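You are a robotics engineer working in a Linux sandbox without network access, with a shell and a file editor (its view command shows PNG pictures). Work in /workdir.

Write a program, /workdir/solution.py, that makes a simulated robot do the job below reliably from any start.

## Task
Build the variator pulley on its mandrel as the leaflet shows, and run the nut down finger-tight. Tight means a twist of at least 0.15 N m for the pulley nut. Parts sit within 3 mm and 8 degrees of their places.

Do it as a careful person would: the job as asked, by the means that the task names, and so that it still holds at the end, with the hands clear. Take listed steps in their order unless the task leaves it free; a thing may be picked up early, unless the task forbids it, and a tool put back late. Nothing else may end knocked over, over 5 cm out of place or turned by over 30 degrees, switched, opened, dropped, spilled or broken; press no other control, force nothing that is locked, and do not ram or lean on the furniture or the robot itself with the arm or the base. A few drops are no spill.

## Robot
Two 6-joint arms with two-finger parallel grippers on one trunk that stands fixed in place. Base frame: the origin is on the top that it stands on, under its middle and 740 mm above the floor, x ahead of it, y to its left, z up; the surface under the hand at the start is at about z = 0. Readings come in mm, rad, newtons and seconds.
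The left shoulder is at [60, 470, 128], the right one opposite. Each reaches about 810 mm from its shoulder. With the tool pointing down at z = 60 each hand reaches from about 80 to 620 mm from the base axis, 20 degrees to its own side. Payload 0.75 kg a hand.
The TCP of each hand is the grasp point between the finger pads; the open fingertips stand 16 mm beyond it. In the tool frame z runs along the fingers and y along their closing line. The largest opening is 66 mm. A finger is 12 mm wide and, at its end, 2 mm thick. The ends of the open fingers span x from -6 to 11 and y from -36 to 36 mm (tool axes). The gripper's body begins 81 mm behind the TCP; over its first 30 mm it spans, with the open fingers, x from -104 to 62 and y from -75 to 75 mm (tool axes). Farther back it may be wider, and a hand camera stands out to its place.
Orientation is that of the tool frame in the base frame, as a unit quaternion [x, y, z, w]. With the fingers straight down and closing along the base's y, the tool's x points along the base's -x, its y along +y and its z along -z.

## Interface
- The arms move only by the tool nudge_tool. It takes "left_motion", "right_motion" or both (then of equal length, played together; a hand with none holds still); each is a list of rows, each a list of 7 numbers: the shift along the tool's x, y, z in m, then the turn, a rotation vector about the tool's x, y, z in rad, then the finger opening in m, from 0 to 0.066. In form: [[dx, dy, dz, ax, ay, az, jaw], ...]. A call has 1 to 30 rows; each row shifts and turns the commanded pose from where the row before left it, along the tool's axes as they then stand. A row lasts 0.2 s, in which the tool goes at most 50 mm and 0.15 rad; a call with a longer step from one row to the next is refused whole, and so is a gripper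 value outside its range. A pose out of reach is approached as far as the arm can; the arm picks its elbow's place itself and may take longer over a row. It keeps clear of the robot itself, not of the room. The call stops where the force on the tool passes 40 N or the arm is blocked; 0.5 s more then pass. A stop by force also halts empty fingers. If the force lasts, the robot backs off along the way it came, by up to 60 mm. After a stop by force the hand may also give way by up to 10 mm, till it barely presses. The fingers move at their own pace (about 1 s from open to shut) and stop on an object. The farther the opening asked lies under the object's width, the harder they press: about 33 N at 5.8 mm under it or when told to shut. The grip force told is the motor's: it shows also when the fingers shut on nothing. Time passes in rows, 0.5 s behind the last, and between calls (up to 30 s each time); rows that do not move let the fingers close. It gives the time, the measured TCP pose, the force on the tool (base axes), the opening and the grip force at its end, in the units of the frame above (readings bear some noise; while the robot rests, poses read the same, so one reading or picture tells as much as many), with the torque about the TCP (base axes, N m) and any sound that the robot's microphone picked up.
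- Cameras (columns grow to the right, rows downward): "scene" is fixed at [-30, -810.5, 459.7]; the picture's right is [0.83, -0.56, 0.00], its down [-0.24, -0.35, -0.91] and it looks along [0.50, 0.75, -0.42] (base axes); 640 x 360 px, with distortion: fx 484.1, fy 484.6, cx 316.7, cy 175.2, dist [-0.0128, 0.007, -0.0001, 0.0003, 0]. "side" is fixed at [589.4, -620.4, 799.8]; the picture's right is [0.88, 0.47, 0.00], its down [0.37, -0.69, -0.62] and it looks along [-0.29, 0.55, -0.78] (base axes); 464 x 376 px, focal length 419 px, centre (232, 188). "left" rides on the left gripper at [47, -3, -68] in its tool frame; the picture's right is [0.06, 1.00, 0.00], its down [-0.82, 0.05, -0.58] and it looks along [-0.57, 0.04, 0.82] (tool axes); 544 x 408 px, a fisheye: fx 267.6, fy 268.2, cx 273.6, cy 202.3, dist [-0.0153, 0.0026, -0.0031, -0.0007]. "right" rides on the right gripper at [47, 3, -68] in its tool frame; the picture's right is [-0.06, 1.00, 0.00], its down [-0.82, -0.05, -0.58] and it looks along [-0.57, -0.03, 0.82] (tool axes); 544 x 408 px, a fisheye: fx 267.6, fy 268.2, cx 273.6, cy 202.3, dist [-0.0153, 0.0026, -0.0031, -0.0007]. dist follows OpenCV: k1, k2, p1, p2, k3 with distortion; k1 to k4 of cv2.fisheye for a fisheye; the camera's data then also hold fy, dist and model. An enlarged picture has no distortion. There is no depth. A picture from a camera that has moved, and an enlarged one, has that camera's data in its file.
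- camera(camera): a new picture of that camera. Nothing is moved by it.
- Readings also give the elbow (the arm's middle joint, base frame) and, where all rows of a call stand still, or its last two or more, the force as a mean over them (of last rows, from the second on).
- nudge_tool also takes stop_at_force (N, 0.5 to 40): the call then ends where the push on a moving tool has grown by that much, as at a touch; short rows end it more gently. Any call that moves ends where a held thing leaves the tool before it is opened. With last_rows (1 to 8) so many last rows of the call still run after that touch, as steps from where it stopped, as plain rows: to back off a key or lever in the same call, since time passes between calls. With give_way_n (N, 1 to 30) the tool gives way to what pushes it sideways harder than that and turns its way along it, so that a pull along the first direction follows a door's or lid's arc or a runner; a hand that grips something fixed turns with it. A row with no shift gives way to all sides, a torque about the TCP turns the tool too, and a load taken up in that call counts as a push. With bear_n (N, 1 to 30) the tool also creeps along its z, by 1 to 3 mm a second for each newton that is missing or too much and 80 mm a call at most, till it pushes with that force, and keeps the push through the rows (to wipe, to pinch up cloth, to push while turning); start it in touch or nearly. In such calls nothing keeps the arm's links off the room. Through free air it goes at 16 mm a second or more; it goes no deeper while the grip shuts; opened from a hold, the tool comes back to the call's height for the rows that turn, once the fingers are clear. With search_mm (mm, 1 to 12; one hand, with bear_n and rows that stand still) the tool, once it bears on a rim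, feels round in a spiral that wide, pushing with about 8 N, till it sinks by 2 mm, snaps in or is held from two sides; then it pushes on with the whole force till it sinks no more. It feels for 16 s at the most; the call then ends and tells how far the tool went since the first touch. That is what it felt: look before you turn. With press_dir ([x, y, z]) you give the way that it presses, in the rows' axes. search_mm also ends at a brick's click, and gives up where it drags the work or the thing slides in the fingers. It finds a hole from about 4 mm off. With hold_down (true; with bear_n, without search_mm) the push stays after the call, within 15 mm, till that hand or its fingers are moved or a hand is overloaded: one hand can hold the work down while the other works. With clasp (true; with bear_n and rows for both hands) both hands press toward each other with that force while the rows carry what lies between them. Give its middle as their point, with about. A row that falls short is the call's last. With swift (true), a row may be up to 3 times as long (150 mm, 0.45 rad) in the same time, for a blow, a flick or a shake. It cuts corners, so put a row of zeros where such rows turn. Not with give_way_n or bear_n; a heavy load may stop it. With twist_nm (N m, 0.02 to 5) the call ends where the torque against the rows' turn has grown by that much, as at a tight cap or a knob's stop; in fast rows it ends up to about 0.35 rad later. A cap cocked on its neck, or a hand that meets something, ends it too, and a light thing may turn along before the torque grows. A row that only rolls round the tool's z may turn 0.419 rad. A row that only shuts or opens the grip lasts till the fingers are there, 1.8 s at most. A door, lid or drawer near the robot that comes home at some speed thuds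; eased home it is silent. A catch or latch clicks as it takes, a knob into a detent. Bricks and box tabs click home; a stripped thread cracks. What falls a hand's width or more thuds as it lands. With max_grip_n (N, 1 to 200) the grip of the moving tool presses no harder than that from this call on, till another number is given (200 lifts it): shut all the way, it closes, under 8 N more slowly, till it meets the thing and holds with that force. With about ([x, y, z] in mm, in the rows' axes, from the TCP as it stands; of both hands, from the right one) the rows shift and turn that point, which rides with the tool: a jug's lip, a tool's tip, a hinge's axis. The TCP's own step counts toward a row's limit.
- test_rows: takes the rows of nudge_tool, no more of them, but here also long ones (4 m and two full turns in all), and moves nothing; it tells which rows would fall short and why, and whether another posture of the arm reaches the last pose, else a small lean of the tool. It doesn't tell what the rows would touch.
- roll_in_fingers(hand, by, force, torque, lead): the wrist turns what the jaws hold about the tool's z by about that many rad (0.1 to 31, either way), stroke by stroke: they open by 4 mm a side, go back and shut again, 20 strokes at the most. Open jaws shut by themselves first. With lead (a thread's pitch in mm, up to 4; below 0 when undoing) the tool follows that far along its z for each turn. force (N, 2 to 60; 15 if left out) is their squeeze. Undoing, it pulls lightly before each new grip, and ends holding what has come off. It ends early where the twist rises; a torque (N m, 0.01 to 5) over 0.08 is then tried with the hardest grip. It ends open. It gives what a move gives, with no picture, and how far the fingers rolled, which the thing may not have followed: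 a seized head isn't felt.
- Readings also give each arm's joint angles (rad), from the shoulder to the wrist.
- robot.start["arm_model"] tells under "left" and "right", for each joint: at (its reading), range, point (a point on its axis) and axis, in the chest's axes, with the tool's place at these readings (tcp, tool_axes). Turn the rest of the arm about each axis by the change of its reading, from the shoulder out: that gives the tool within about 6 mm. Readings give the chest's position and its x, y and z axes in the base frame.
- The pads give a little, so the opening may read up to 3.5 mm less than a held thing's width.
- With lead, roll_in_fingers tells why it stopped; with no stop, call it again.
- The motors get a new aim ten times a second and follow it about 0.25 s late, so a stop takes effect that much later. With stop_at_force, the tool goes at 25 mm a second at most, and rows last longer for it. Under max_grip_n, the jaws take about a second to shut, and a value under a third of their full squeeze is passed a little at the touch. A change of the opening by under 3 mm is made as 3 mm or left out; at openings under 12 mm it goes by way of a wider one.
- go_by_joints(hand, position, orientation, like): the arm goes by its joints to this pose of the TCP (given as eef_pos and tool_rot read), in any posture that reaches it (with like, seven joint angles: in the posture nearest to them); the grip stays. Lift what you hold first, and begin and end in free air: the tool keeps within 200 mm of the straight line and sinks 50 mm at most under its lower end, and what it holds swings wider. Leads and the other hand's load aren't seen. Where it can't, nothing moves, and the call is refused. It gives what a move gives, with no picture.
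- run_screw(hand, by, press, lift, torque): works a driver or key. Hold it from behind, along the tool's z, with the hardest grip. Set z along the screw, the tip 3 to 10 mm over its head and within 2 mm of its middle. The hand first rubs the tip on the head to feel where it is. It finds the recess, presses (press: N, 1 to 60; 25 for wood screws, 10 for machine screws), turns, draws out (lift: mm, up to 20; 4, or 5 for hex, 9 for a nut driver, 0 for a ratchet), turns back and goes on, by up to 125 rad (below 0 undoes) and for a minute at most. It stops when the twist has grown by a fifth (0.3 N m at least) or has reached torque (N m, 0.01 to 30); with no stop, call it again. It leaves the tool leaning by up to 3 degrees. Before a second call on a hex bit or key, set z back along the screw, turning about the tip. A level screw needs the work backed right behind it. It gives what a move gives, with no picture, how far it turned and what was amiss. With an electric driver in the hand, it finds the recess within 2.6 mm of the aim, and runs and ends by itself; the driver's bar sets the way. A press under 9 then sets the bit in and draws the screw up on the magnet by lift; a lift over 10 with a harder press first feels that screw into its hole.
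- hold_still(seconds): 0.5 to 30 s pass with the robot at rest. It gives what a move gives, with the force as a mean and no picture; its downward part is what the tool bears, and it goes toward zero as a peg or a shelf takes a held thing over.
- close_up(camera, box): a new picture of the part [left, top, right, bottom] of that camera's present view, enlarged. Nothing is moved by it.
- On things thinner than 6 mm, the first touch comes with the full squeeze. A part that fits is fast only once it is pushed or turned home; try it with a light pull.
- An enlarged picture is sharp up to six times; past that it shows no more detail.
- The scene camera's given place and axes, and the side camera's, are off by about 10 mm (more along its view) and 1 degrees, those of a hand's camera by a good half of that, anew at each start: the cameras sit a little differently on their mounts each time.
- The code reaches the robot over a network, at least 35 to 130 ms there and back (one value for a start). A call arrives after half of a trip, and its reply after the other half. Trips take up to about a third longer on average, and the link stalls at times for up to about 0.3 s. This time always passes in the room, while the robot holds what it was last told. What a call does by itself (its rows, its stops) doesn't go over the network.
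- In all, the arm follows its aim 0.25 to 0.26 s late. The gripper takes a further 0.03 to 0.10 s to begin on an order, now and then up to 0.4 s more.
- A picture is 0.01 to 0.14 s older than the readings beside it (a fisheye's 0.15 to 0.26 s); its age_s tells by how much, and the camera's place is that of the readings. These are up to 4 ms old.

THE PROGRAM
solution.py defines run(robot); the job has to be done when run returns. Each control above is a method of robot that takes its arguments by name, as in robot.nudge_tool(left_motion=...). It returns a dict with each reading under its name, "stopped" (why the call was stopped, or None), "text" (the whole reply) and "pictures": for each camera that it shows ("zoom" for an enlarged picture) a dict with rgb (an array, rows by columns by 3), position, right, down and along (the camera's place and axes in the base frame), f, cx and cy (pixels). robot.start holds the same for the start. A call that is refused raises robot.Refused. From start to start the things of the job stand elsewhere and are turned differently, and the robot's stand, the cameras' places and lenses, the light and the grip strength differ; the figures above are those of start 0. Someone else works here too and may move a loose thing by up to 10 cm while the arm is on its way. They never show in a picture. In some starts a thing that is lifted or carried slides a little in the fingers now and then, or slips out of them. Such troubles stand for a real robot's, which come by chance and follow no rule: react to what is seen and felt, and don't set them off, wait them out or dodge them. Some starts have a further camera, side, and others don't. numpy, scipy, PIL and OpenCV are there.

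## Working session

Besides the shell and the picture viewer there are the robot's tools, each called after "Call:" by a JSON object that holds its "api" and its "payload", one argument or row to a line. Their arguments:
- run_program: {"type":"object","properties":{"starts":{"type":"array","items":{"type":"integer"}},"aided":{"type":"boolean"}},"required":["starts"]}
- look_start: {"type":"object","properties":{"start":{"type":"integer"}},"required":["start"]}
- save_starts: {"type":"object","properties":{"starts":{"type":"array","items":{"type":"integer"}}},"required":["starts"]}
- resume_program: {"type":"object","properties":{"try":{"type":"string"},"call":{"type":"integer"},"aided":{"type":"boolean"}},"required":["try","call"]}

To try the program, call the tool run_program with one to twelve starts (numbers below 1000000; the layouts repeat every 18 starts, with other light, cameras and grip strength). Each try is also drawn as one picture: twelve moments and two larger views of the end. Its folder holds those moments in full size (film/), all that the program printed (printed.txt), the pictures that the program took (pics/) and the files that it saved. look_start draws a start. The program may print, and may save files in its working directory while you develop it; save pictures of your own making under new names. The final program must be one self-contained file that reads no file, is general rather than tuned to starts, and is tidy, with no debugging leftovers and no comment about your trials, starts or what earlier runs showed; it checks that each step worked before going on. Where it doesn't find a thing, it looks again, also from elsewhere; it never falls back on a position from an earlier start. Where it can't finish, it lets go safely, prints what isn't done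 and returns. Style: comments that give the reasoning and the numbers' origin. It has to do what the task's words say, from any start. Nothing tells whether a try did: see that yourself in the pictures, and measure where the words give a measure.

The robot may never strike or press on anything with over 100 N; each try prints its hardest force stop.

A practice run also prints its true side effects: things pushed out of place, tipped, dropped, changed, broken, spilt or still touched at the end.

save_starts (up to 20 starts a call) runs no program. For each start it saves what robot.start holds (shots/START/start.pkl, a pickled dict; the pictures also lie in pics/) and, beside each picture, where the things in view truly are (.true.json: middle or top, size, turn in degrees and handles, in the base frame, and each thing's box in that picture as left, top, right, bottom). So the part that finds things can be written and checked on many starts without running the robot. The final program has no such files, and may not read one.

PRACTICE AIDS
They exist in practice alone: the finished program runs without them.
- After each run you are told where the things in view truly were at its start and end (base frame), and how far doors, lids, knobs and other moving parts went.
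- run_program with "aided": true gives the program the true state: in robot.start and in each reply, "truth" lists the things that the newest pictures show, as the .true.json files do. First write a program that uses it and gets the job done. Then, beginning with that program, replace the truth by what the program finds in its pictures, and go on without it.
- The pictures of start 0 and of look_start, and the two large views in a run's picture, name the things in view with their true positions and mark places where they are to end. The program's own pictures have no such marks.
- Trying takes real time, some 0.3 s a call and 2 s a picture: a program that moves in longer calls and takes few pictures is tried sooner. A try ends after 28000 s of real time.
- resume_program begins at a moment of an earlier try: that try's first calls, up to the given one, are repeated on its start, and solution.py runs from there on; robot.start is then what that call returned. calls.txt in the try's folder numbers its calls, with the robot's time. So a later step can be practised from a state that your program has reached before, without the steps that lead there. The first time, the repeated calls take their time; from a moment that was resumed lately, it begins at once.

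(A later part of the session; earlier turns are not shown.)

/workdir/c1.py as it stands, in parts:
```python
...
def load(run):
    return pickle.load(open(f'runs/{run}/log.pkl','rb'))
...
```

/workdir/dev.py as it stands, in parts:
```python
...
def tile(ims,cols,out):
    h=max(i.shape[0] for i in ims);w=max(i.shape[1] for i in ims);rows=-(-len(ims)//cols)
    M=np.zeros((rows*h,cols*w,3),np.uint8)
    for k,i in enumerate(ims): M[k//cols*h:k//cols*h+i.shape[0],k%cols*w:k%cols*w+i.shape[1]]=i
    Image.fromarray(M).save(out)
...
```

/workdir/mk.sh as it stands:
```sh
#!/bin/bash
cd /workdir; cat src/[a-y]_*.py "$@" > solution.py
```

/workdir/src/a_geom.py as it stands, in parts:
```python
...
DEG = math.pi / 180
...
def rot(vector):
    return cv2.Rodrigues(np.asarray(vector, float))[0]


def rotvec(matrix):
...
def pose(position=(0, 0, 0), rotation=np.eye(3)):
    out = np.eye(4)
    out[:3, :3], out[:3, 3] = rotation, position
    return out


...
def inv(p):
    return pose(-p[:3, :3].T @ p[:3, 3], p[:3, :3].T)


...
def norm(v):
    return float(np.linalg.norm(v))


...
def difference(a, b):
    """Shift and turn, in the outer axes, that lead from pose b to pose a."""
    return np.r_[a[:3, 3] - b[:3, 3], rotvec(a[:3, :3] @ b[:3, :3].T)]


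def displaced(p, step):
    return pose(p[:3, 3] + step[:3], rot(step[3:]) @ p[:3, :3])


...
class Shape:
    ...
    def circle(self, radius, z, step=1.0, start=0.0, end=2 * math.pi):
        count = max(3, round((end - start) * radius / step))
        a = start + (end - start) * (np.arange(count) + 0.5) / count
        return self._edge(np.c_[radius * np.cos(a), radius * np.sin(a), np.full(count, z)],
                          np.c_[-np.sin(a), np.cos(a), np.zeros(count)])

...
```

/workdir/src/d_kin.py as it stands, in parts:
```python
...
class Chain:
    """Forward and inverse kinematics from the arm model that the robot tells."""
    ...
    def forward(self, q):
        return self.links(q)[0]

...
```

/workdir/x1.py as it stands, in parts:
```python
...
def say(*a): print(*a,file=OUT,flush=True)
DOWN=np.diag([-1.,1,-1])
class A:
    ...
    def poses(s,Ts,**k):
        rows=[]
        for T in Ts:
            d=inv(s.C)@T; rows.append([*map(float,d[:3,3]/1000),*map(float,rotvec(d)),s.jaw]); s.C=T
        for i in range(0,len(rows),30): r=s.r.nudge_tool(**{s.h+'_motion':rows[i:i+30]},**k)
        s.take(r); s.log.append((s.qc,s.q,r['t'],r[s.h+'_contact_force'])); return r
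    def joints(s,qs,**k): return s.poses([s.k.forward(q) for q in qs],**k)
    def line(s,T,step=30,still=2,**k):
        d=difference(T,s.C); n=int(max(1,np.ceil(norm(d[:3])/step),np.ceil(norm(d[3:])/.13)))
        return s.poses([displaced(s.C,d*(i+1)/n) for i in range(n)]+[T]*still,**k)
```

View /workdir/v/a.png

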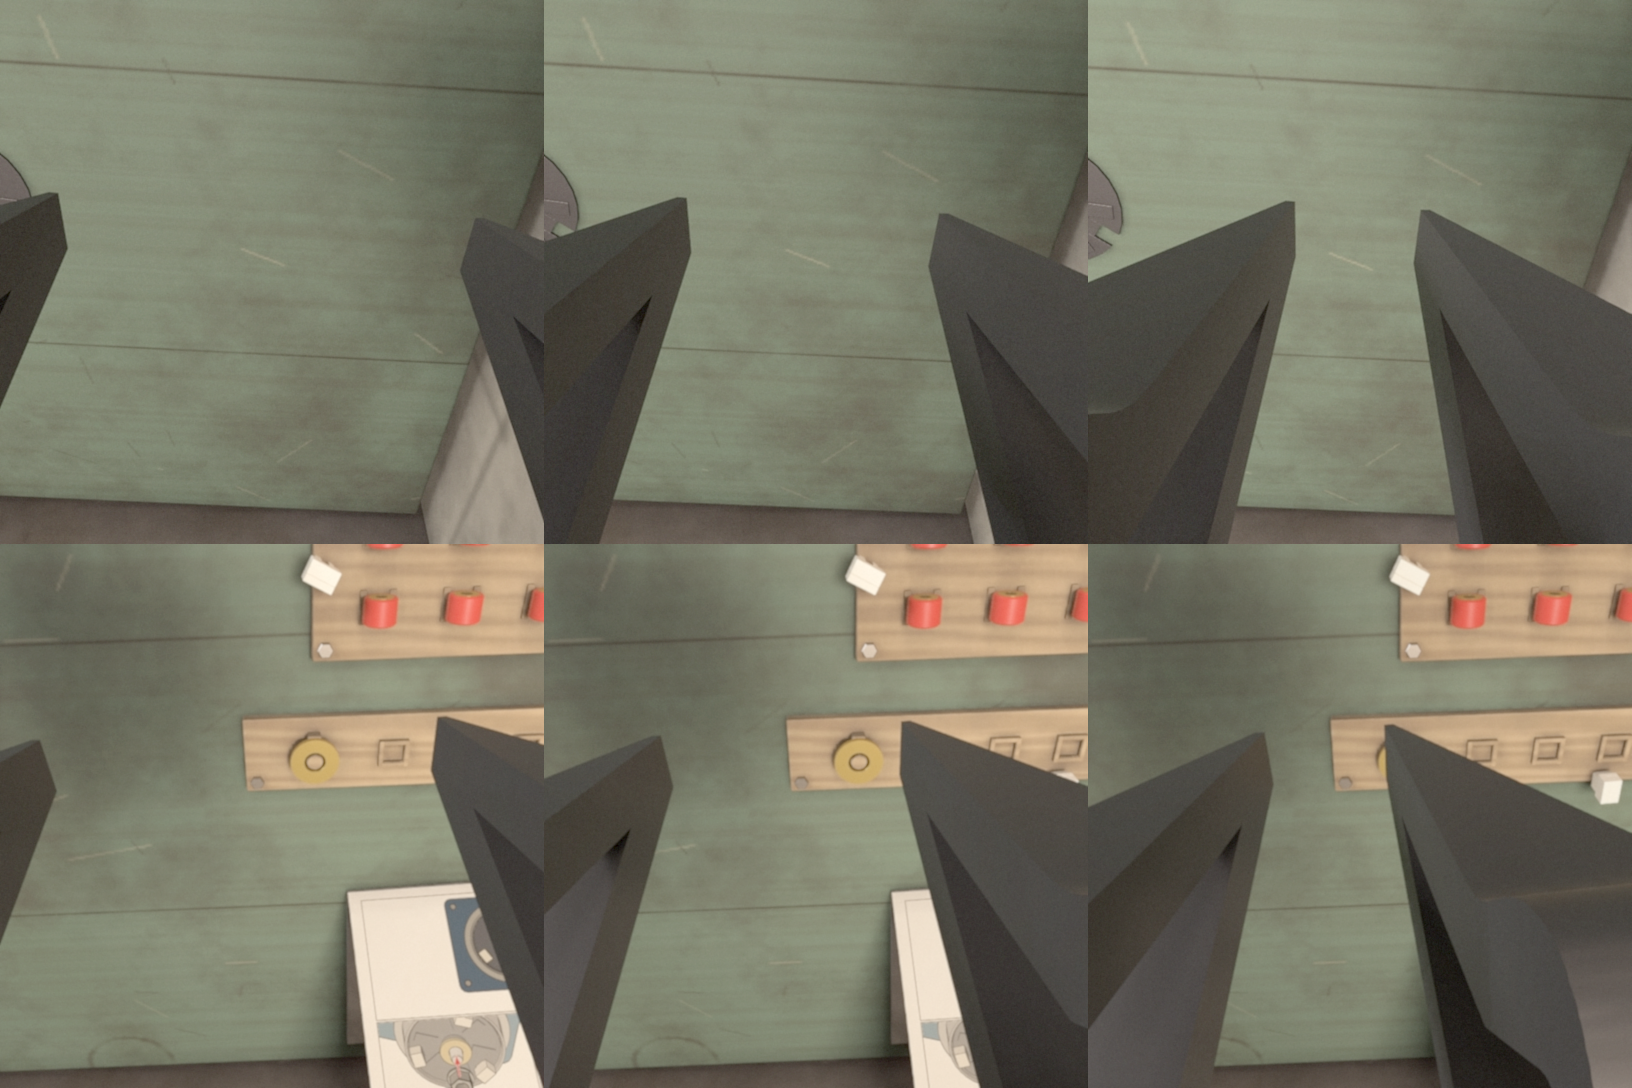

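```bash
cd /workdir && cat > e.py <<'E'
def run(robot):
    rs=np.random.RandomState(0); res={'pulse':[],'rep':[],'touch':[]}
    st=robot.start
    for h,sg in(('right',-1),('left',1)):
        a=A(robot,h)
        a.line(pose(a.C[:3,3]*[1,1,0]+Z*270,DOWN))
        a.line(pose((300,sg*430,260),DOWN))
        if h=='right': R=a
        else: L=a
    for a,P in((R,(300,-80,170)),(L,(330,0,170))):
        a.line(pose(P,rot(Z*(.5 if a is R else -1.2))@DOWN))
        goal=a.qc.copy()
        for name,b,n,hold in [('A',[25,-45,25,25,25,25],1,0),('B',[25,-45,25,25,25,25],2,1),('C',[18,-45,-20,25,-25,25],3,0),('D',[15,-40,18,20,22,20],1,1)]:
          b=np.array(b)/1000
          for trial in range(2):
            g=goal+rs.randn(6)*.02; qc=g.copy()
            for it in range(5):
                a.joints([(a.qc+qc+b)/2]*(it==0)+[qc+b]*(1+hold)+[qc+b*(1-(i+1)/n) for i in range(n)]+[qc])
                e=g-a.q; res['rep'].append((a.h,name,trial,it,qc.copy(),a.q.copy(),g)); 
                d=difference(a.k.forward(g),a.k.forward(a.q))
                say(a.h,name,trial,it,e*1000,d[:3]); qc=qc+e
        # pulses
        for js in ([0,2],[3,4,5]):
            for i in range(36):
                qc=a.qc; q0=a.q.copy()
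                amp=np.zeros(6); rest=qc.copy()
                for j in js:
                    s=np.sign(goal[j]-q0[j]+rs.randn()*.006); amp[j]=s*rs.uniform(3,15)/1000
                    rest[j]=q0[j]+(.004 if j==2 else 0)+amp[j]*.1
                peak=rest.copy(); peak[js]=(q0+amp)[js]+np.array([0,0,.004,0,0,0])[js]
                a.joints([peak,rest])
                res['pulse'].append((a.h,js,q0,peak,rest,a.q.copy()))
        a.line(pose((300,430 if a is L else -430,260),DOWN))
    pickle.dump(res,open('res.pkl','wb'))
E
./mk.sh x1.py e.py
```

```text
(no output)
```

Call:
{"api": "run_program", "payload": {
  "starts": [3,21]
}}

```text
start 3: the program ran to its end; ended at 283 s after 232 calls; force stops 0; side effects: none; picture: runs/008_start3/film.png
truly, at the start (base frame, mm): steel bush middle [248.0, 340.0, 17.0], turned -147.0 degrees; sliding pulley face middle [212.0, 101.0, 19.0], turned 6.0 degrees; ramp plate middle [496.0, 344.0, 5.0], turned -135.0 degrees; roller weight middle [291.0, -170.0, 17.0], turned -90.0 degrees; roller weight middle [291.0, -215.0, 17.0], turned -90.0 degrees; roller weight middle [292.0, -260.0, 17.0], turned -92.0 degrees; roller weight middle [329.0, -170.0, 17.0], turned -90.0 degrees; roller weight middle [329.0, -215.0, 17.0], turned -90.0 degrees; roller weight middle [329.0, -260.0, 17.0], turned -90.0 degrees; slide guide middle [122.0, -200.0, 10.0], turned -93.0 degrees; slide guide middle [494.0, -238.0, 10.0], turned -108.0 degrees; slide guide middle [469.0, -87.0, 10.0], turned 171.0 degrees; thick washer middle [417.0, -294.0, 18.0], turned -90.0 degrees; pulley nut middle [460.0, 120.0, 7.0], turned -140.0 degrees; leaflet middle [601.0, 6.0, 133.0], turned -92.0 degrees
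truly, at the end (base frame, mm): steel bush middle [248.0, 340.0, 17.0], turned -147.0 degrees; sliding pulley face middle [212.0, 101.0, 19.0], turned 6.0 degrees; ramp plate middle [496.0, 344.0, 5.0], turned -135.0 degrees; roller weight middle [291.0, -170.0, 17.0], turned -90.0 degrees; roller weight middle [291.0, -215.0, 17.0], turned -90.0 degrees; roller weight middle [292.0, -260.0, 17.0], turned -92.0 degrees; roller weight middle [329.0, -170.0, 17.0], turned -90.0 degrees; roller weight middle [329.0, -215.0, 17.0], turned -90.0 degrees; roller weight middle [329.0, -260.0, 17.0], turned -90.0 degrees; slide guide middle [122.0, -200.0, 10.0], turned -93.0 degrees; slide guide middle [494.0, -238.0, 10.0], turned -108.0 degrees; slide guide middle [469.0, -87.0, 10.0], turned 171.0 degrees; thick washer middle [417.0, -294.0, 18.0], turned -90.0 degrees; pulley nut middle [460.0, 120.0, 7.0], turned -140.0 degrees

start 21: the program ran to its end; ended at 284 s after 232 calls; force stops 0; side effects: none; picture: runs/008_start21/film.png
truly, at the start (base frame, mm): steel bush middle [248.0, 340.0, 17.0], turned -147.0 degrees; sliding pulley face middle [212.0, 101.0, 19.0], turned 6.0 degrees; ramp plate middle [496.0, 344.0, 5.0], turned -135.0 degrees; roller weight middle [291.0, -170.0, 17.0], turned -90.0 degrees; roller weight middle [291.0, -215.0, 17.0], turned -90.0 degrees; roller weight middle [292.0, -260.0, 17.0], turned -92.0 degrees; roller weight middle [329.0, -170.0, 17.0], turned -90.0 degrees; roller weight middle [329.0, -215.0, 17.0], turned -90.0 degrees; roller weight middle [329.0, -260.0, 17.0], turned -90.0 degrees; slide guide middle [122.0, -200.0, 10.0], turned -93.0 degrees; slide guide middle [494.0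, -238.0, 10.0], turned -108.0 degrees; slide guide middle [469.0, -87.0, 10.0], turned 171.0 degrees; thick washer middle [417.0, -294.0, 18.0], turned -90.0 degrees; pulley nut middle [460.0, 120.0, 7.0], turned -140.0 degrees; leaflet middle [601.0, 6.0, 133.0], turned -92.0 degrees
truly, at the end (base frame, mm): steel bush middle [248.0, 340.0, 17.0], turned -147.0 degrees; sliding pulley face middle [212.0, 101.0, 19.0], turned 6.0 degrees; ramp plate middle [496.0, 344.0, 5.0], turned -135.0 degrees; roller weight middle [291.0, -170.0, 17.0], turned -90.0 degrees; roller weight middle [291.0, -215.0, 17.0], turned -90.0 degrees; roller weight middle [292.0, -260.0, 17.0], turned -92.0 degrees; roller weight middle [329.0, -170.0, 17.0], turned -90.0 degrees; roller weight middle [329.0, -215.0, 17.0], turned -90.0 degrees; roller weight middle [329.0, -260.0, 17.0], turned -90.0 degrees; slide guide middle [122.0, -200.0, 10.0], turned -93.0 degrees; slide guide middle [494.0, -238.0, 10.0], turned -108.0 degrees; slide guide middle [469.0, -87.0, 10.0], turned 171.0 degrees; thick washer middle [417.0, -294.0, 18.0], turned -90.0 degrees; pulley nut middle [460.0, 120.0, 7.0], turned -140.0 degrees
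```

```bash
cd /workdir && cat > g1.py <<'E'
from dev import *
import sys
runs=sys.argv[1:]
st=pickle.load(open('shots/3/start.pkl','rb'))
for r in runs:
    res=pickle.load(open(f'runs/{r}/res.pkl','rb'))
    for h in('right','left'):
        K=Chain(st,h)
        for name in 'ABCD':
            R=[x for x in res['rep'] if x[0]==h and x[1]==name]
            if not R: continue
            e=np.array([(x[6]-x[5])*1000 for x in R]); it=np.array([x[3] for x in R])
            lat=[norm(difference(K.forward(x[6]),K.forward(x[5]))[:2]) for x in R]
            print(r,h,name,'rms',np.sqrt((e[it>0]**2).mean(0)),'first',e[it==0].round(0).tolist(),'lat',np.array(lat)[it>0])
E
python3 g1.py 008_start3 008_start21; python3 -c "import matplotlib; print(matplotlib.__version__)"
```

```text
008_start3 right A rms [1.25 4.39 8.42 1.57 5.12 2.51] first [[-2.0, 6.0, -7.0, 1.0, -6.0, -2.0], [1.0, 5.0, -5.0, -2.0, -10.0, -1.0]] lat [1.19 1.05 1.17 1.02 1.81 0.19 1.43 0.63]
008_start3 right B rms [1.37 3.48 4.35 2.03 4.38 0.79] first [[-2.0, 3.0, -1.0, 0.0, -11.0, -4.0], [-1.0, 4.0, -5.0, 1.0, -9.0, -1.0]] lat [0.28 0.69 0.07 0.78 0.99 0.96 1.05 0.69]
008_start3 right C rms [1.45 2.65 4.89 1.43 3.83 2.25] first [[-1.0, 3.0, 16.0, -1.0, -9.0, 2.0], [-4.0, 5.0, 10.0, 1.0, -5.0, -4.0]] lat [0.45 0.77 2.16 2.2  1.31 1.52 1.4  1.24]
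008_start3 right D rms [2.47 5.16 6.6  4.46 6.34 5.73] first [[0.0, 1.0, -7.0, 1.0, -5.0, -2.0], [-4.0, 5.0, -0.0, 2.0, -8.0, -4.0]] lat [1.7  0.19 0.94 1.71 1.07 0.64 0.4  1.55]
008_start3 left A rms [ 1.79  7.07 19.17  4.06 11.07  4.2 ] first [[0.0, -4.0, 17.0, -5.0, -20.0, -7.0], [3.0, 4.0, 3.0, -8.0, -13.0, -1.0]] lat [1.1  1.27 1.64 2.   1.79 0.65 1.33 1.86]
008_start3 left B rms [ 1.73 10.38 18.54  3.2  12.88  2.3 ] first [[4.0, 13.0, -11.0, -5.0, -8.0, -4.0], [4.0, -6.0, 25.0, -7.0, -17.0, 1.0]] lat [1.46 0.39 1.73 1.39 1.62 0.99 0.73 0.32]
008_start3 left C rms [ 2.24  7.94 14.35  4.04 12.12  3.72] first [[1.0, 3.0, 12.0, -5.0, -6.0, -5.0], [0.0, 2.0, 9.0, -3.0, -5.0, -1.0]] lat [0.49 1.9  1.97 1.8  0.32 0.53 0.8  1.14]
008_start3 left D rms [3.02 4.59 6.11 3.28 6.79 5.21] first [[-1.0, 4.0, 4.0, -3.0, -1.0, -5.0], [-0.0, 8.0, -1.0, -5.0, -8.0, -4.0]] lat [1.8  1.01 0.42 2.03 1.77 2.38 0.71 1.41]
008_start21 right A rms [1.88 3.26 5.34 2.06 8.57 4.59] first [[-2.0, -1.0, 1.0, 8.0, -15.0, -5.0], [-4.0, -1.0, 0.0, 7.0, -16.0, -9.0]] lat [1.36 1.21 1.02 0.07 1.52 0.64 0.28 1.04]
008_start21 right B rms [1.68 6.44 8.17 2.6  5.66 4.01] first [[-3.0, -2.0, -1.0, 9.0, -6.0, -8.0], [-4.0, -2.0, -1.0, 6.0, -8.0, -7.0]] lat [1.91 0.49 0.96 0.99 2.21 0.73 0.7  0.54]
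008_start21 right C rms [1.76 3.   6.8  1.56 5.42 4.16] first [[-5.0, -1.0, 13.0, 9.0, -8.0, -9.0], [-1.0, -2.0, 10.0, 11.0, -3.0, -3.0]] lat [0.86 0.58 0.7  1.4  1.89 1.05 1.89 1.17]
008_start21 right D rms [3.27 1.94 5.57 2.89 6.13 3.16] first [[1.0, 4.0, -10.0, 8.0, -7.0, -6.0], [-6.0, 4.0, -9.0, 11.0, -8.0, -9.0]] lat [1.87 0.36 0.72 0.55 3.2  2.32 1.31 1.23]
008_start21 left A rms [ 1.95  8.9  20.67  3.02 13.82  3.77] first [[-1.0, -5.0, 19.0, -2.0, -22.0, -7.0], [-1.0, -4.0, 22.0, -5.0, -22.0, -5.0]] lat [2.54 1.23 1.17 1.54 0.38 0.3  0.98 0.42]
008_start21 left B rms [ 1.44  7.92 15.62  1.98  8.08  3.14] first [[3.0, 3.0, 8.0, -5.0, -14.0, -1.0], [1.0, 12.0, -7.0, -6.0, -7.0, -3.0]] lat [0.33 1.58 1.67 0.69 1.28 0.67 0.9  1.25]
008_start21 left C rms [ 3.26  7.48 16.82  2.61  9.9   3.36] first [[-3.0, 3.0, 10.0, -3.0, -12.0, -8.0], [-3.0, 5.0, 13.0, 2.0, -1.0, -4.0]] lat [0.53 1.26 2.13 3.21 0.47 1.05 1.12 1.98]
008_start21 left D rms [ 3.42  6.42 17.02  3.06 13.23  4.3 ] first [[1.0, 1.0, 5.0, -5.0, -5.0, -3.0], [3.0, 15.0, -15.0, 0.0, 7.0, 1.0]] lat [1.09 1.41 0.45 0.8  3.02 2.92 0.75 0.91]Traceback (most recent call last):
  File "<string>", line 1, in <module>
    import matplotlib; print(matplotlib.__version__)
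    ^^^^^^^^^^^^^^^^^
ModuleNotFoundError: No module named 'matplotlib'
```

```bash
cd /workdir && cat >> dev.py <<'E'
COL=[(220,0,0),(0,140,0),(0,0,230),(200,140,0),(160,0,160),(0,160,160),(0,0,0)]
def plot(series,title='',size=(400,300),lines=False,xl=None,yl=None):
    W,H=size; im=np.full((H,W,3),255,np.uint8); A=np.vstack([np.c_[x,y] for x,y in series])
    lo,hi=A.min(0),A.max(0)
    if xl: lo[0],hi[0]=xl
    if yl: lo[1],hi[1]=yl
    sp=np.maximum(hi-lo,1e-9); lo=lo-.05*sp; sp=sp*1.1
    f=lambda x,y:(int((x-lo[0])/sp[0]*W),int(H-(y-lo[1])/sp[1]*H))
    for k in (0,1):
        st=10**np.floor(np.log10(sp[k]/4)); st*= 1 if sp[k]/st<12 else 2 if sp[k]/st<24 else 5
        for v in np.arange(np.ceil(lo[k]/st),(lo[k]+sp[k])/st)*st:
            c=(150,)*3 if abs(v)<1e-9 else (225,)*3
            if k==0: u=f(v,0)[0]; cv2.line(im,(u,0),(u,H),c); cv2.putText(im,'%g'%v,(u+2,H-3),0,.35,(0,0,0))
            else: u=f(0,v)[1]; cv2.line(im,(0,u),(W,u),c); cv2.putText(im,'%g'%v,(2,u-2),0,.35,(0,0,0))
    for i,(x,y) in enumerate(series):
        P=[f(a,b) for a,b in zip(x,y)]
        for p in P: cv2.circle(im,p,2,COL[i%7],-1)
        if lines: cv2.polylines(im,[np.int32(P)],False,COL[i%7])
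    cv2.putText(im,title,(40,14),0,.5,(0,0,0)); return im
E
python3 - <<'E'
from dev import *
ims=[]
for j in (0,2,3,4,5):
    S=[]
    for r in ('008_start3','008_start21'):
        res=pickle.load(open(f'runs/{r}/res.pkl','rb'))
        for h in('right','left'):
            R=[x for x in res['pulse'] if x[0]==h and j in x[1]]
            S.append(([(x[3]-x[2])[j]*1000 for x in R],[(x[5]-x[2])[j]*1000 for x in R]))
    ims.append(plot(S,f'joint {j}',(500,380)))
tile(ims,3,'v/a.png')
res=pickle.load(open(f'runs/008_start3/res.pkl','rb'))
for x in res['pulse'][:14]+res['pulse'][36:50]: print((x[3]-x[2])*1000,(x[5]-x[2])*1000)
E
```

```text
[  4.91  -1.2    8.32  -3.64 -15.83   3.86] [ 0.14  1.55 -2.35 -7.   -5.19  1.85]
[  5.36  -2.75  11.42   3.35 -10.64   2.01] [ 0.2  -0.25 -0.16  0.09  0.04  0.02]
[ 14.72  -2.5   14.26   3.27 -10.68   1.99] [ 1.65  0.57 -1.14  2.    0.43  1.06]
[  6.55  -3.07   8.42   1.27 -11.11   0.93] [-0.23  0.63 -3.57 -0.27  2.14 -0.03]
[  3.77  -3.7   15.31   1.53 -13.25   0.96] [-0.31  0.02 -0.07  1.79 -1.09 -0.06]
[  9.28  -3.72   8.13  -0.26 -12.16   1.02] [ 2.31 -0.13 -0.31  0.04 -4.02 -0.19]
[ 6.82 -3.59 15.01 -0.3  -8.14  1.21] [ 1.21  0.32 -1.75 -1.95  3.8   2.16]
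[  6.47  -3.9    9.2    1.65 -11.93  -0.95] [-0.33  0.31 -2.82 -0.14  0.69 -0.04]
[ 12.95  -4.21   7.06   1.79 -12.63  -0.91] [ 4.3  -0.03 -0.6   0.39 -0.5  -1.76]
[ 11.82  -4.18  18.55   1.4  -12.13   0.85] [ 1.86  2.55 -5.27 -0.04  0.28 -0.01]
[ 10.1   -6.73  13.87   1.45 -12.4    0.87] [ 1.98 -0.19  0.41  1.34 -6.5  -1.13]
[11.39 -6.54 10.57  0.1  -5.91  1.99] [ 3.1   0.62 -2.87  0.32  4.81 -0.16]
[ 13.57  -7.15  13.98  -0.22 -10.72   2.15] [ 5.08  0.23 -0.85 -3.57  1.95  0.19]
[ 11.7   -7.39  13.02   3.35 -12.67   1.97] [ 4.13  0.61 -1.72  0.04 -3.87 -0.03]
[-4.03 -9.16  7.22  9.22  3.31 -7.49] [-4.32  0.21  0.2   1.65  0.01 -4.05]
[ 0.28 -9.37  7.03 -8.56 13.37 -4.41] [ 0.52  0.4  -2.13 -2.6  15.82  0.13]
[-0.24 -9.77  9.16 11.6   7.75 -4.74] [-0.29 -0.65  0.54  3.05 10.73 -4.98]
[  0.05  -9.13   8.62   8.86 -12.18  11.98] [-0.25  0.14 -0.75  1.61  5.13  2.89]
[ 0.3  -9.27  9.36 14.54 -6.51 -3.2 ] [-0.09 -0.32  0.31  2.87  3.64 -5.19]
[ 0.38 -8.95  9.05 14.15 -6.38 10.04] [ 0.34  0.51 -0.45  2.39  8.24  0.03]
[  0.04  -9.46   9.5   14.73 -13.52   5.78] [-0.34  0.4  -1.14  2.83  0.54 -0.05]
[  0.38  -9.86  10.64 -14.39  -6.52  13.19] [ 0.26 -0.16  0.29 -4.71  3.39  2.28]
[  0.12  -9.7   10.35 -14.78  -8.74   7.42] [-0.24  0.3  -0.85 -3.43  3.13 -0.02]
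[  0.35 -10.    11.2    4.64  -9.14   5.69] [ 0.12 -0.04  0.07  0.05  0.07  0.02]
[ 0.23 -9.96 11.13  7.   -3.97 -4.59] [-0.13 -0.03  0.11  0.12  0.22 -0.02]
[ 0.36 -9.93 11.02  3.64 -3.95  4.08] [ 0.08 -0.02  0.26 -1.89  0.06  0.02]
[ 0.28 -9.91 10.77  8.05 -9.69  6.24] [ 0.18 -0.62  0.85 -2.03  1.21  0.03]
[ 0.1  -9.29  9.92  4.58 -6.15  8.47] [-0.54 -0.09  0.3  -3.21  0.5  -0.06]
```

View /workdir/v/a.png

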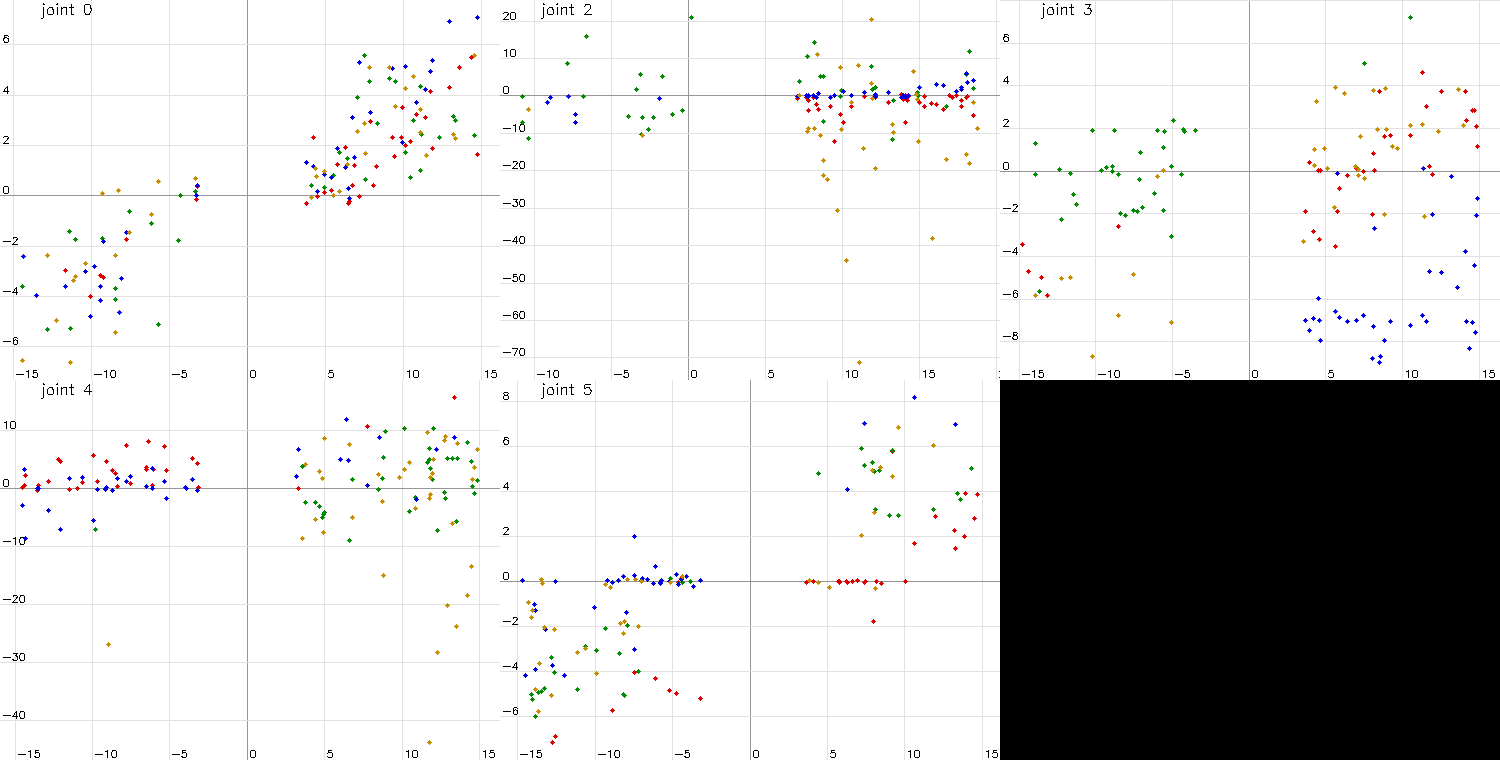

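```bash
cd /workdir && tail -32 runs/007_start4/solution.py; ls runs/007_start4; sed -n 1,60p runs/007_start4/out.txt | cut -c1-160
```

```text
    @property
    def qc(s): return s.k.inverse(s.C,s.q)
    def poses(s,Ts,**k):
        rows=[]
        for T in Ts:
            d=inv(s.C)@T; rows.append([*map(float,d[:3,3]/1000),*map(float,rotvec(d)),s.jaw]); s.C=T
        for i in range(0,len(rows),30): r=s.r.nudge_tool(**{s.h+'_motion':rows[i:i+30]},**k)
        s.take(r); s.log.append((s.qc,s.q,r['t'],r[s.h+'_contact_force'])); return r
    def joints(s,qs,**k): return s.poses([s.k.forward(q) for q in qs],**k)
    def line(s,T,step=30,still=2,**k):
        d=difference(T,s.C); n=int(max(1,np.ceil(norm(d[:3])/step),np.ceil(norm(d[3:])/.13)))
        return s.poses([displaced(s.C,d*(i+1)/n) for i in range(n)]+[T]*still,**k)
def run(robot):
    a=A(robot,'right'); T=pose((400,-200,130),rot(Z*.6)@DOWN); a.line(T); q0=a.qc; R={}
    a.log=[]
    for j in range(6):
        st=[.0015,.003,.003,.0015,.002,.002][j]; e=np.eye(6)[j]
        for k in list(range(1,15))+list(range(13,-15,-1))+list(range(-13,1)):
            a.joints([q0+e*st*k]*2)
    R['ramp']=a.log; a.log=[]
    d=np.array([5,14,12,3,8,6])/1000; rs=np.random.RandomState(0)
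    for hp,amp,n in [(1,2,10),(1,3,14),(1,1.5,8),(2,1.6,7),(2,2,10)]:
        res=[]
        for i in range(6):
            a.joints([q0+rs.choice([-1,1],6)*d*2.5]*2+[q0]*2); e0=a.q-q0
            qs=[]
            for k in range(n): qs+=[q0+d*[1,1,-1,1,1,1]*amp*(1-.7*k/n)*(-1)**k]*hp
            a.joints(qs+[q0]*2); res.append(np.r_[e0,a.q-q0]*1000)
        res=np.array(res); say(hp,amp,n,'before sd',res[:,:6].std(0),'after mean',res[:,6:].mean(0),'sd',res[:,6:].std(0))
    for t in (1,2,5,10): 
        a.take(robot.hold_still(seconds=t)); say('hold',t,(a.q-q0)*1000)
    pickle.dump(R,open('log.pkl','wb'))
calls.txt
film
film.png
log.pkl
out.txt
pics
printed.txt
solution.py
1 2 10 before sd [ 2.51 11.45  7.8   2.13  3.78  3.77] after mean [ 3.17 10.86 -0.25 -1.57  0.11  3.9 ] sd [1.72 1.57 2.43 0.94 2.62 2.94]
1 3 14 before sd [ 3.27 12.44  9.6   2.53  6.3   3.88] after mean [ 3.87  9.01 -2.27 -1.49  6.35  5.8 ] sd [1.11 1.88 1.35 0.66 2.2  1.46]
1 1.5 8 before sd [ 3.1  10.98  7.49  2.68  4.49  4.22] after mean [ 3.25 12.55 -2.29  0.77  7.18  3.58] sd [1.31 1.77 1.35 1.4  1.9  1.69]
2 1.6 7 before sd [ 1.85 11.49  6.62  2.6   3.56  2.89] after mean [ 5.7   8.92 -1.3   0.08 12.22  5.56] sd [1.76 2.87 4.47 1.32 2.09 2.71]
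2 2 10 before sd [3.84 9.88 3.85 2.22 6.49 2.75] after mean [ 6.83  8.48 -2.75  0.37  8.79  5.27] sd [1.46 3.46 1.8  1.36 1.33 2.6 ]
hold 1 [5.84 2.06 0.15 2.18 9.04 1.53]
hold 2 [5.98 1.9  0.02 2.16 8.86 1.55]
hold 5 [ 6.12  2.26 -1.31  2.23  9.24  1.56]
hold 10 [ 7.31  1.6  -1.1   1.73  7.74  1.41]
```

```bash
cd /workdir && python3 - <<'E'
from dev import *
R=pickle.load(open('runs/007_start4/log.pkl','rb'))['ramp']
qc=np.array([x[0] for x in R])*1000; q=np.array([x[1] for x in R])*1000; n=np.arange(len(R))
ims=[plot([(n,qc[:,j]-qc[0,j]),(n,q[:,j]-qc[0,j])],f'j{j}',(1500,190),True,yl=(-25,30) if j in(1,2) else (-22,22)) for j in range(6)]
tile(ims,1,'v/a.png')
E
```

```text
(no output)
```

View /workdir/v/a.png

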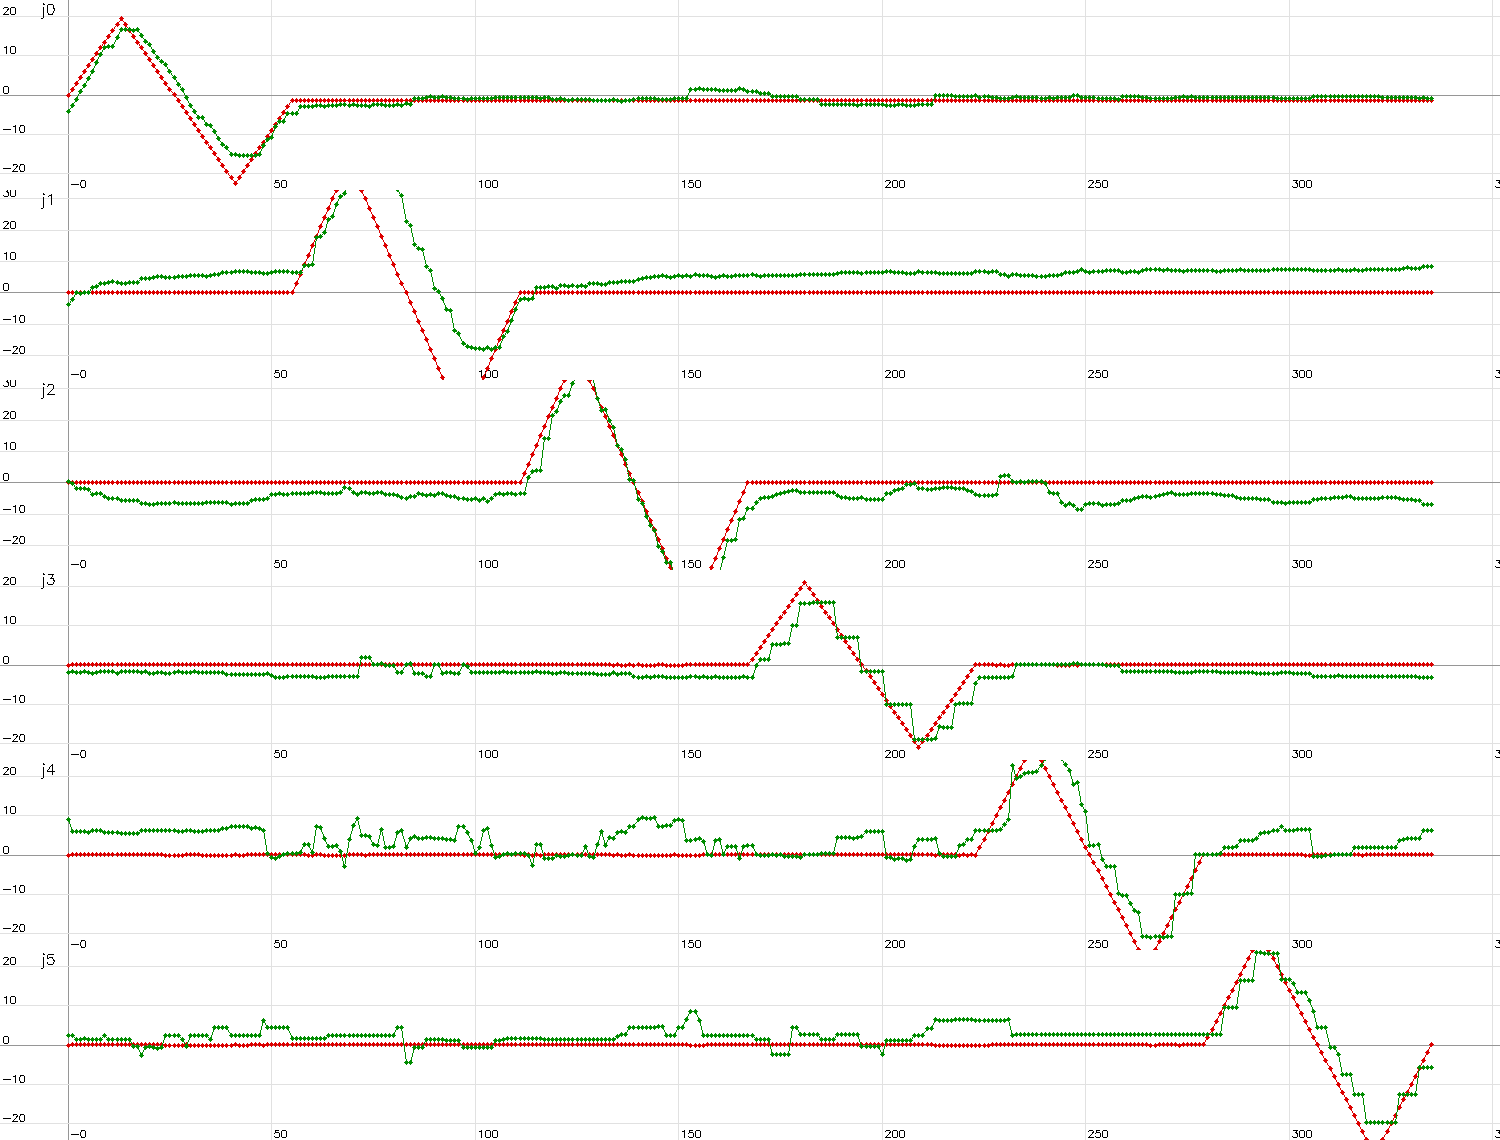

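```bash
cd /workdir && cat > e.py <<'E'
def run(robot):
    st=robot.start; log=[]
    def show(a,tag=''):
        r=a.last; say(tag,'t',r['t'],'cmd',a.C[:3,3],'d',difference(a.T,a.C)*[1,1,1,1e3,1e3,1e3],'F',np.array(r[a.h+'_contact_force']),np.array(r.get(a.h+'_mean force',[0])),r['stopped'])
    L=A(robot,'left');R=A(robot,'right')
    R.line(pose((300,-300,260),DOWN)); L.line(pose((330,60,200),rot(Z*-1.0)@DOWN))
    R.line(pose((330,-110,170),rot(Z*1.57)@rot(Y*-55*DEG)@DOWN))
    for jaw,yaw in [(.02,-90),(.02,-45),(.02,0),(.066,0),(.02,45),(.02,90),(.02,-135),(.02,-180),(.002,-180)]:
        L.jaw=jaw; L.line(pose((330,60,180),rot(Z*yaw*DEG)@DOWN),still=5)
        for box in ([212,130,332,250],[150,110,400,360]):
            log.append((jaw,yaw,L.last,robot.close_up(camera='right',box=box)['pictures']['zoom']))
    pickle.dump((st,log),open('log.pkl','wb'))
    L.line(pose((330,300,260),DOWN))
    a=R; a.jaw=.0; a.line(pose((330,-110,220),rot(Z*.9)@DOWN)); a.line(pose((420,-140,100),rot(Z*.9)@DOWN)); a.line(pose((420,-140,32),rot(Z*.9)@DOWN)); show(a)
    for i in range(14): a.line(displaced(a.C,np.r_[0,0,-3,0,0,0])); show(a,'down')
    for i in range(4): a.line(displaced(a.C,np.r_[0,0,3,0,0,0])); show(a,'up')
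    for d in [(2,0)]*5+[(-2,0)]*5+[(0,2)]*5+[(0,-2)]*5: a.line(displaced(a.C,np.r_[d,0,0,0,0])); show(a,'side')
    a.line(pose((420,-140,50),rot(Z*.9)@DOWN)); show(a,'clear')
    a.line(pose((420,-140,-20),rot(Z*.9)@DOWN),step=5,stop_at_force=5); show(a,'stop5'); say(a.last['text'])
    a.line(a.C); show(a,'still')
    a.line(displaced(a.C,np.r_[0,0,40,0,0,0])); show(a,'up40'); a.line(displaced(a.C,np.r_[0,0,-25,0,0,0])); show(a,'down25')
    a.C=a.T.copy(); a.poses([a.C]*8,bear_n=4); show(a,'bear4'); say(a.last['text'])
    a.line(a.C); show(a,'still')
    a.line(displaced(a.C,np.r_[0,0,40,0,0,0])); show(a,'up40'); a.line(displaced(a.C,np.r_[0,0,-25,0,0,0])); show(a,'down25')
    a.C=a.T.copy(); a.poses([a.C]*8,bear_n=6,search_mm=3); show(a,'search'); say(a.last['text'])
    a.line(displaced(a.C,np.r_[0,0,150,0,0,0])); show(a,'up')
    d=inv(a.T)@pose((-45,-60,25),DOWN)
    say(robot.test_rows(right_motion=[[*(d[:3,3]/1000),*rotvec(d),0]]))
E
./mk.sh x1.py e.py
```

```text
(no output)
```

Call:
{"api": "run_program", "payload": {
  "starts": [3]
}}

```text
start 3: the program ran to its end; ended at 121 s after 84 calls; force stops 1, the hardest at 46 N; side effects: none; picture: runs/009_start3/film.png
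truly, at the start (base frame, mm): steel bush middle [248.0, 340.0, 17.0], turned -147.0 degrees; sliding pulley face middle [212.0, 101.0, 19.0], turned 6.0 degrees; ramp plate middle [496.0, 344.0, 5.0], turned -135.0 degrees; roller weight middle [291.0, -170.0, 17.0], turned -90.0 degrees; roller weight middle [291.0, -215.0, 17.0], turned -90.0 degrees; roller weight middle [292.0, -260.0, 17.0], turned -92.0 degrees; roller weight middle [329.0, -170.0, 17.0], turned -90.0 degrees; roller weight middle [329.0, -215.0, 17.0], turned -90.0 degrees; roller weight middle [329.0, -260.0, 17.0], turned -90.0 degrees; slide guide middle [122.0, -200.0, 10.0], turned -93.0 degrees; slide guide middle [494.0, -238.0, 10.0], turned -108.0 degrees; slide guide middle [469.0, -87.0, 10.0], turned 171.0 degrees; thick washer middle [417.0, -294.0, 18.0], turned -90.0 degrees; pulley nut middle [460.0, 120.0, 7.0], turned -140.0 degrees; leaflet middle [601.0, 6.0, 133.0], turned -92.0 degrees
truly, at the end (base frame, mm): steel bush middle [248.0, 340.0, 17.0], turned -147.0 degrees; sliding pulley face middle [212.0, 101.0, 19.0], turned 6.0 degrees; ramp plate middle [496.0, 344.0, 5.0], turned -135.0 degrees; roller weight middle [291.0, -170.0, 17.0], turned -90.0 degrees; roller weight middle [291.0, -215.0, 17.0], turned -90.0 degrees; roller weight middle [292.0, -260.0, 17.0], turned -92.0 degrees; roller weight middle [329.0, -170.0, 17.0], turned -90.0 degrees; roller weight middle [329.0, -215.0, 17.0], turned -90.0 degrees; roller weight middle [329.0, -260.0, 17.0], turned -90.0 degrees; slide guide middle [122.0, -200.0, 10.0], turned -93.0 degrees; slide guide middle [494.0, -238.0, 10.0], turned -108.0 degrees; slide guide middle [469.0, -87.0, 10.0], turned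 171.0 degrees; thick washer middle [417.0, -294.0, 18.0], turned -90.0 degrees; pulley nut middle [460.0, 120.0, 7.0], turned -140.0 degrees; leaflet middle [601.0, 6.0, 133.0], turned -92.0 degrees
```

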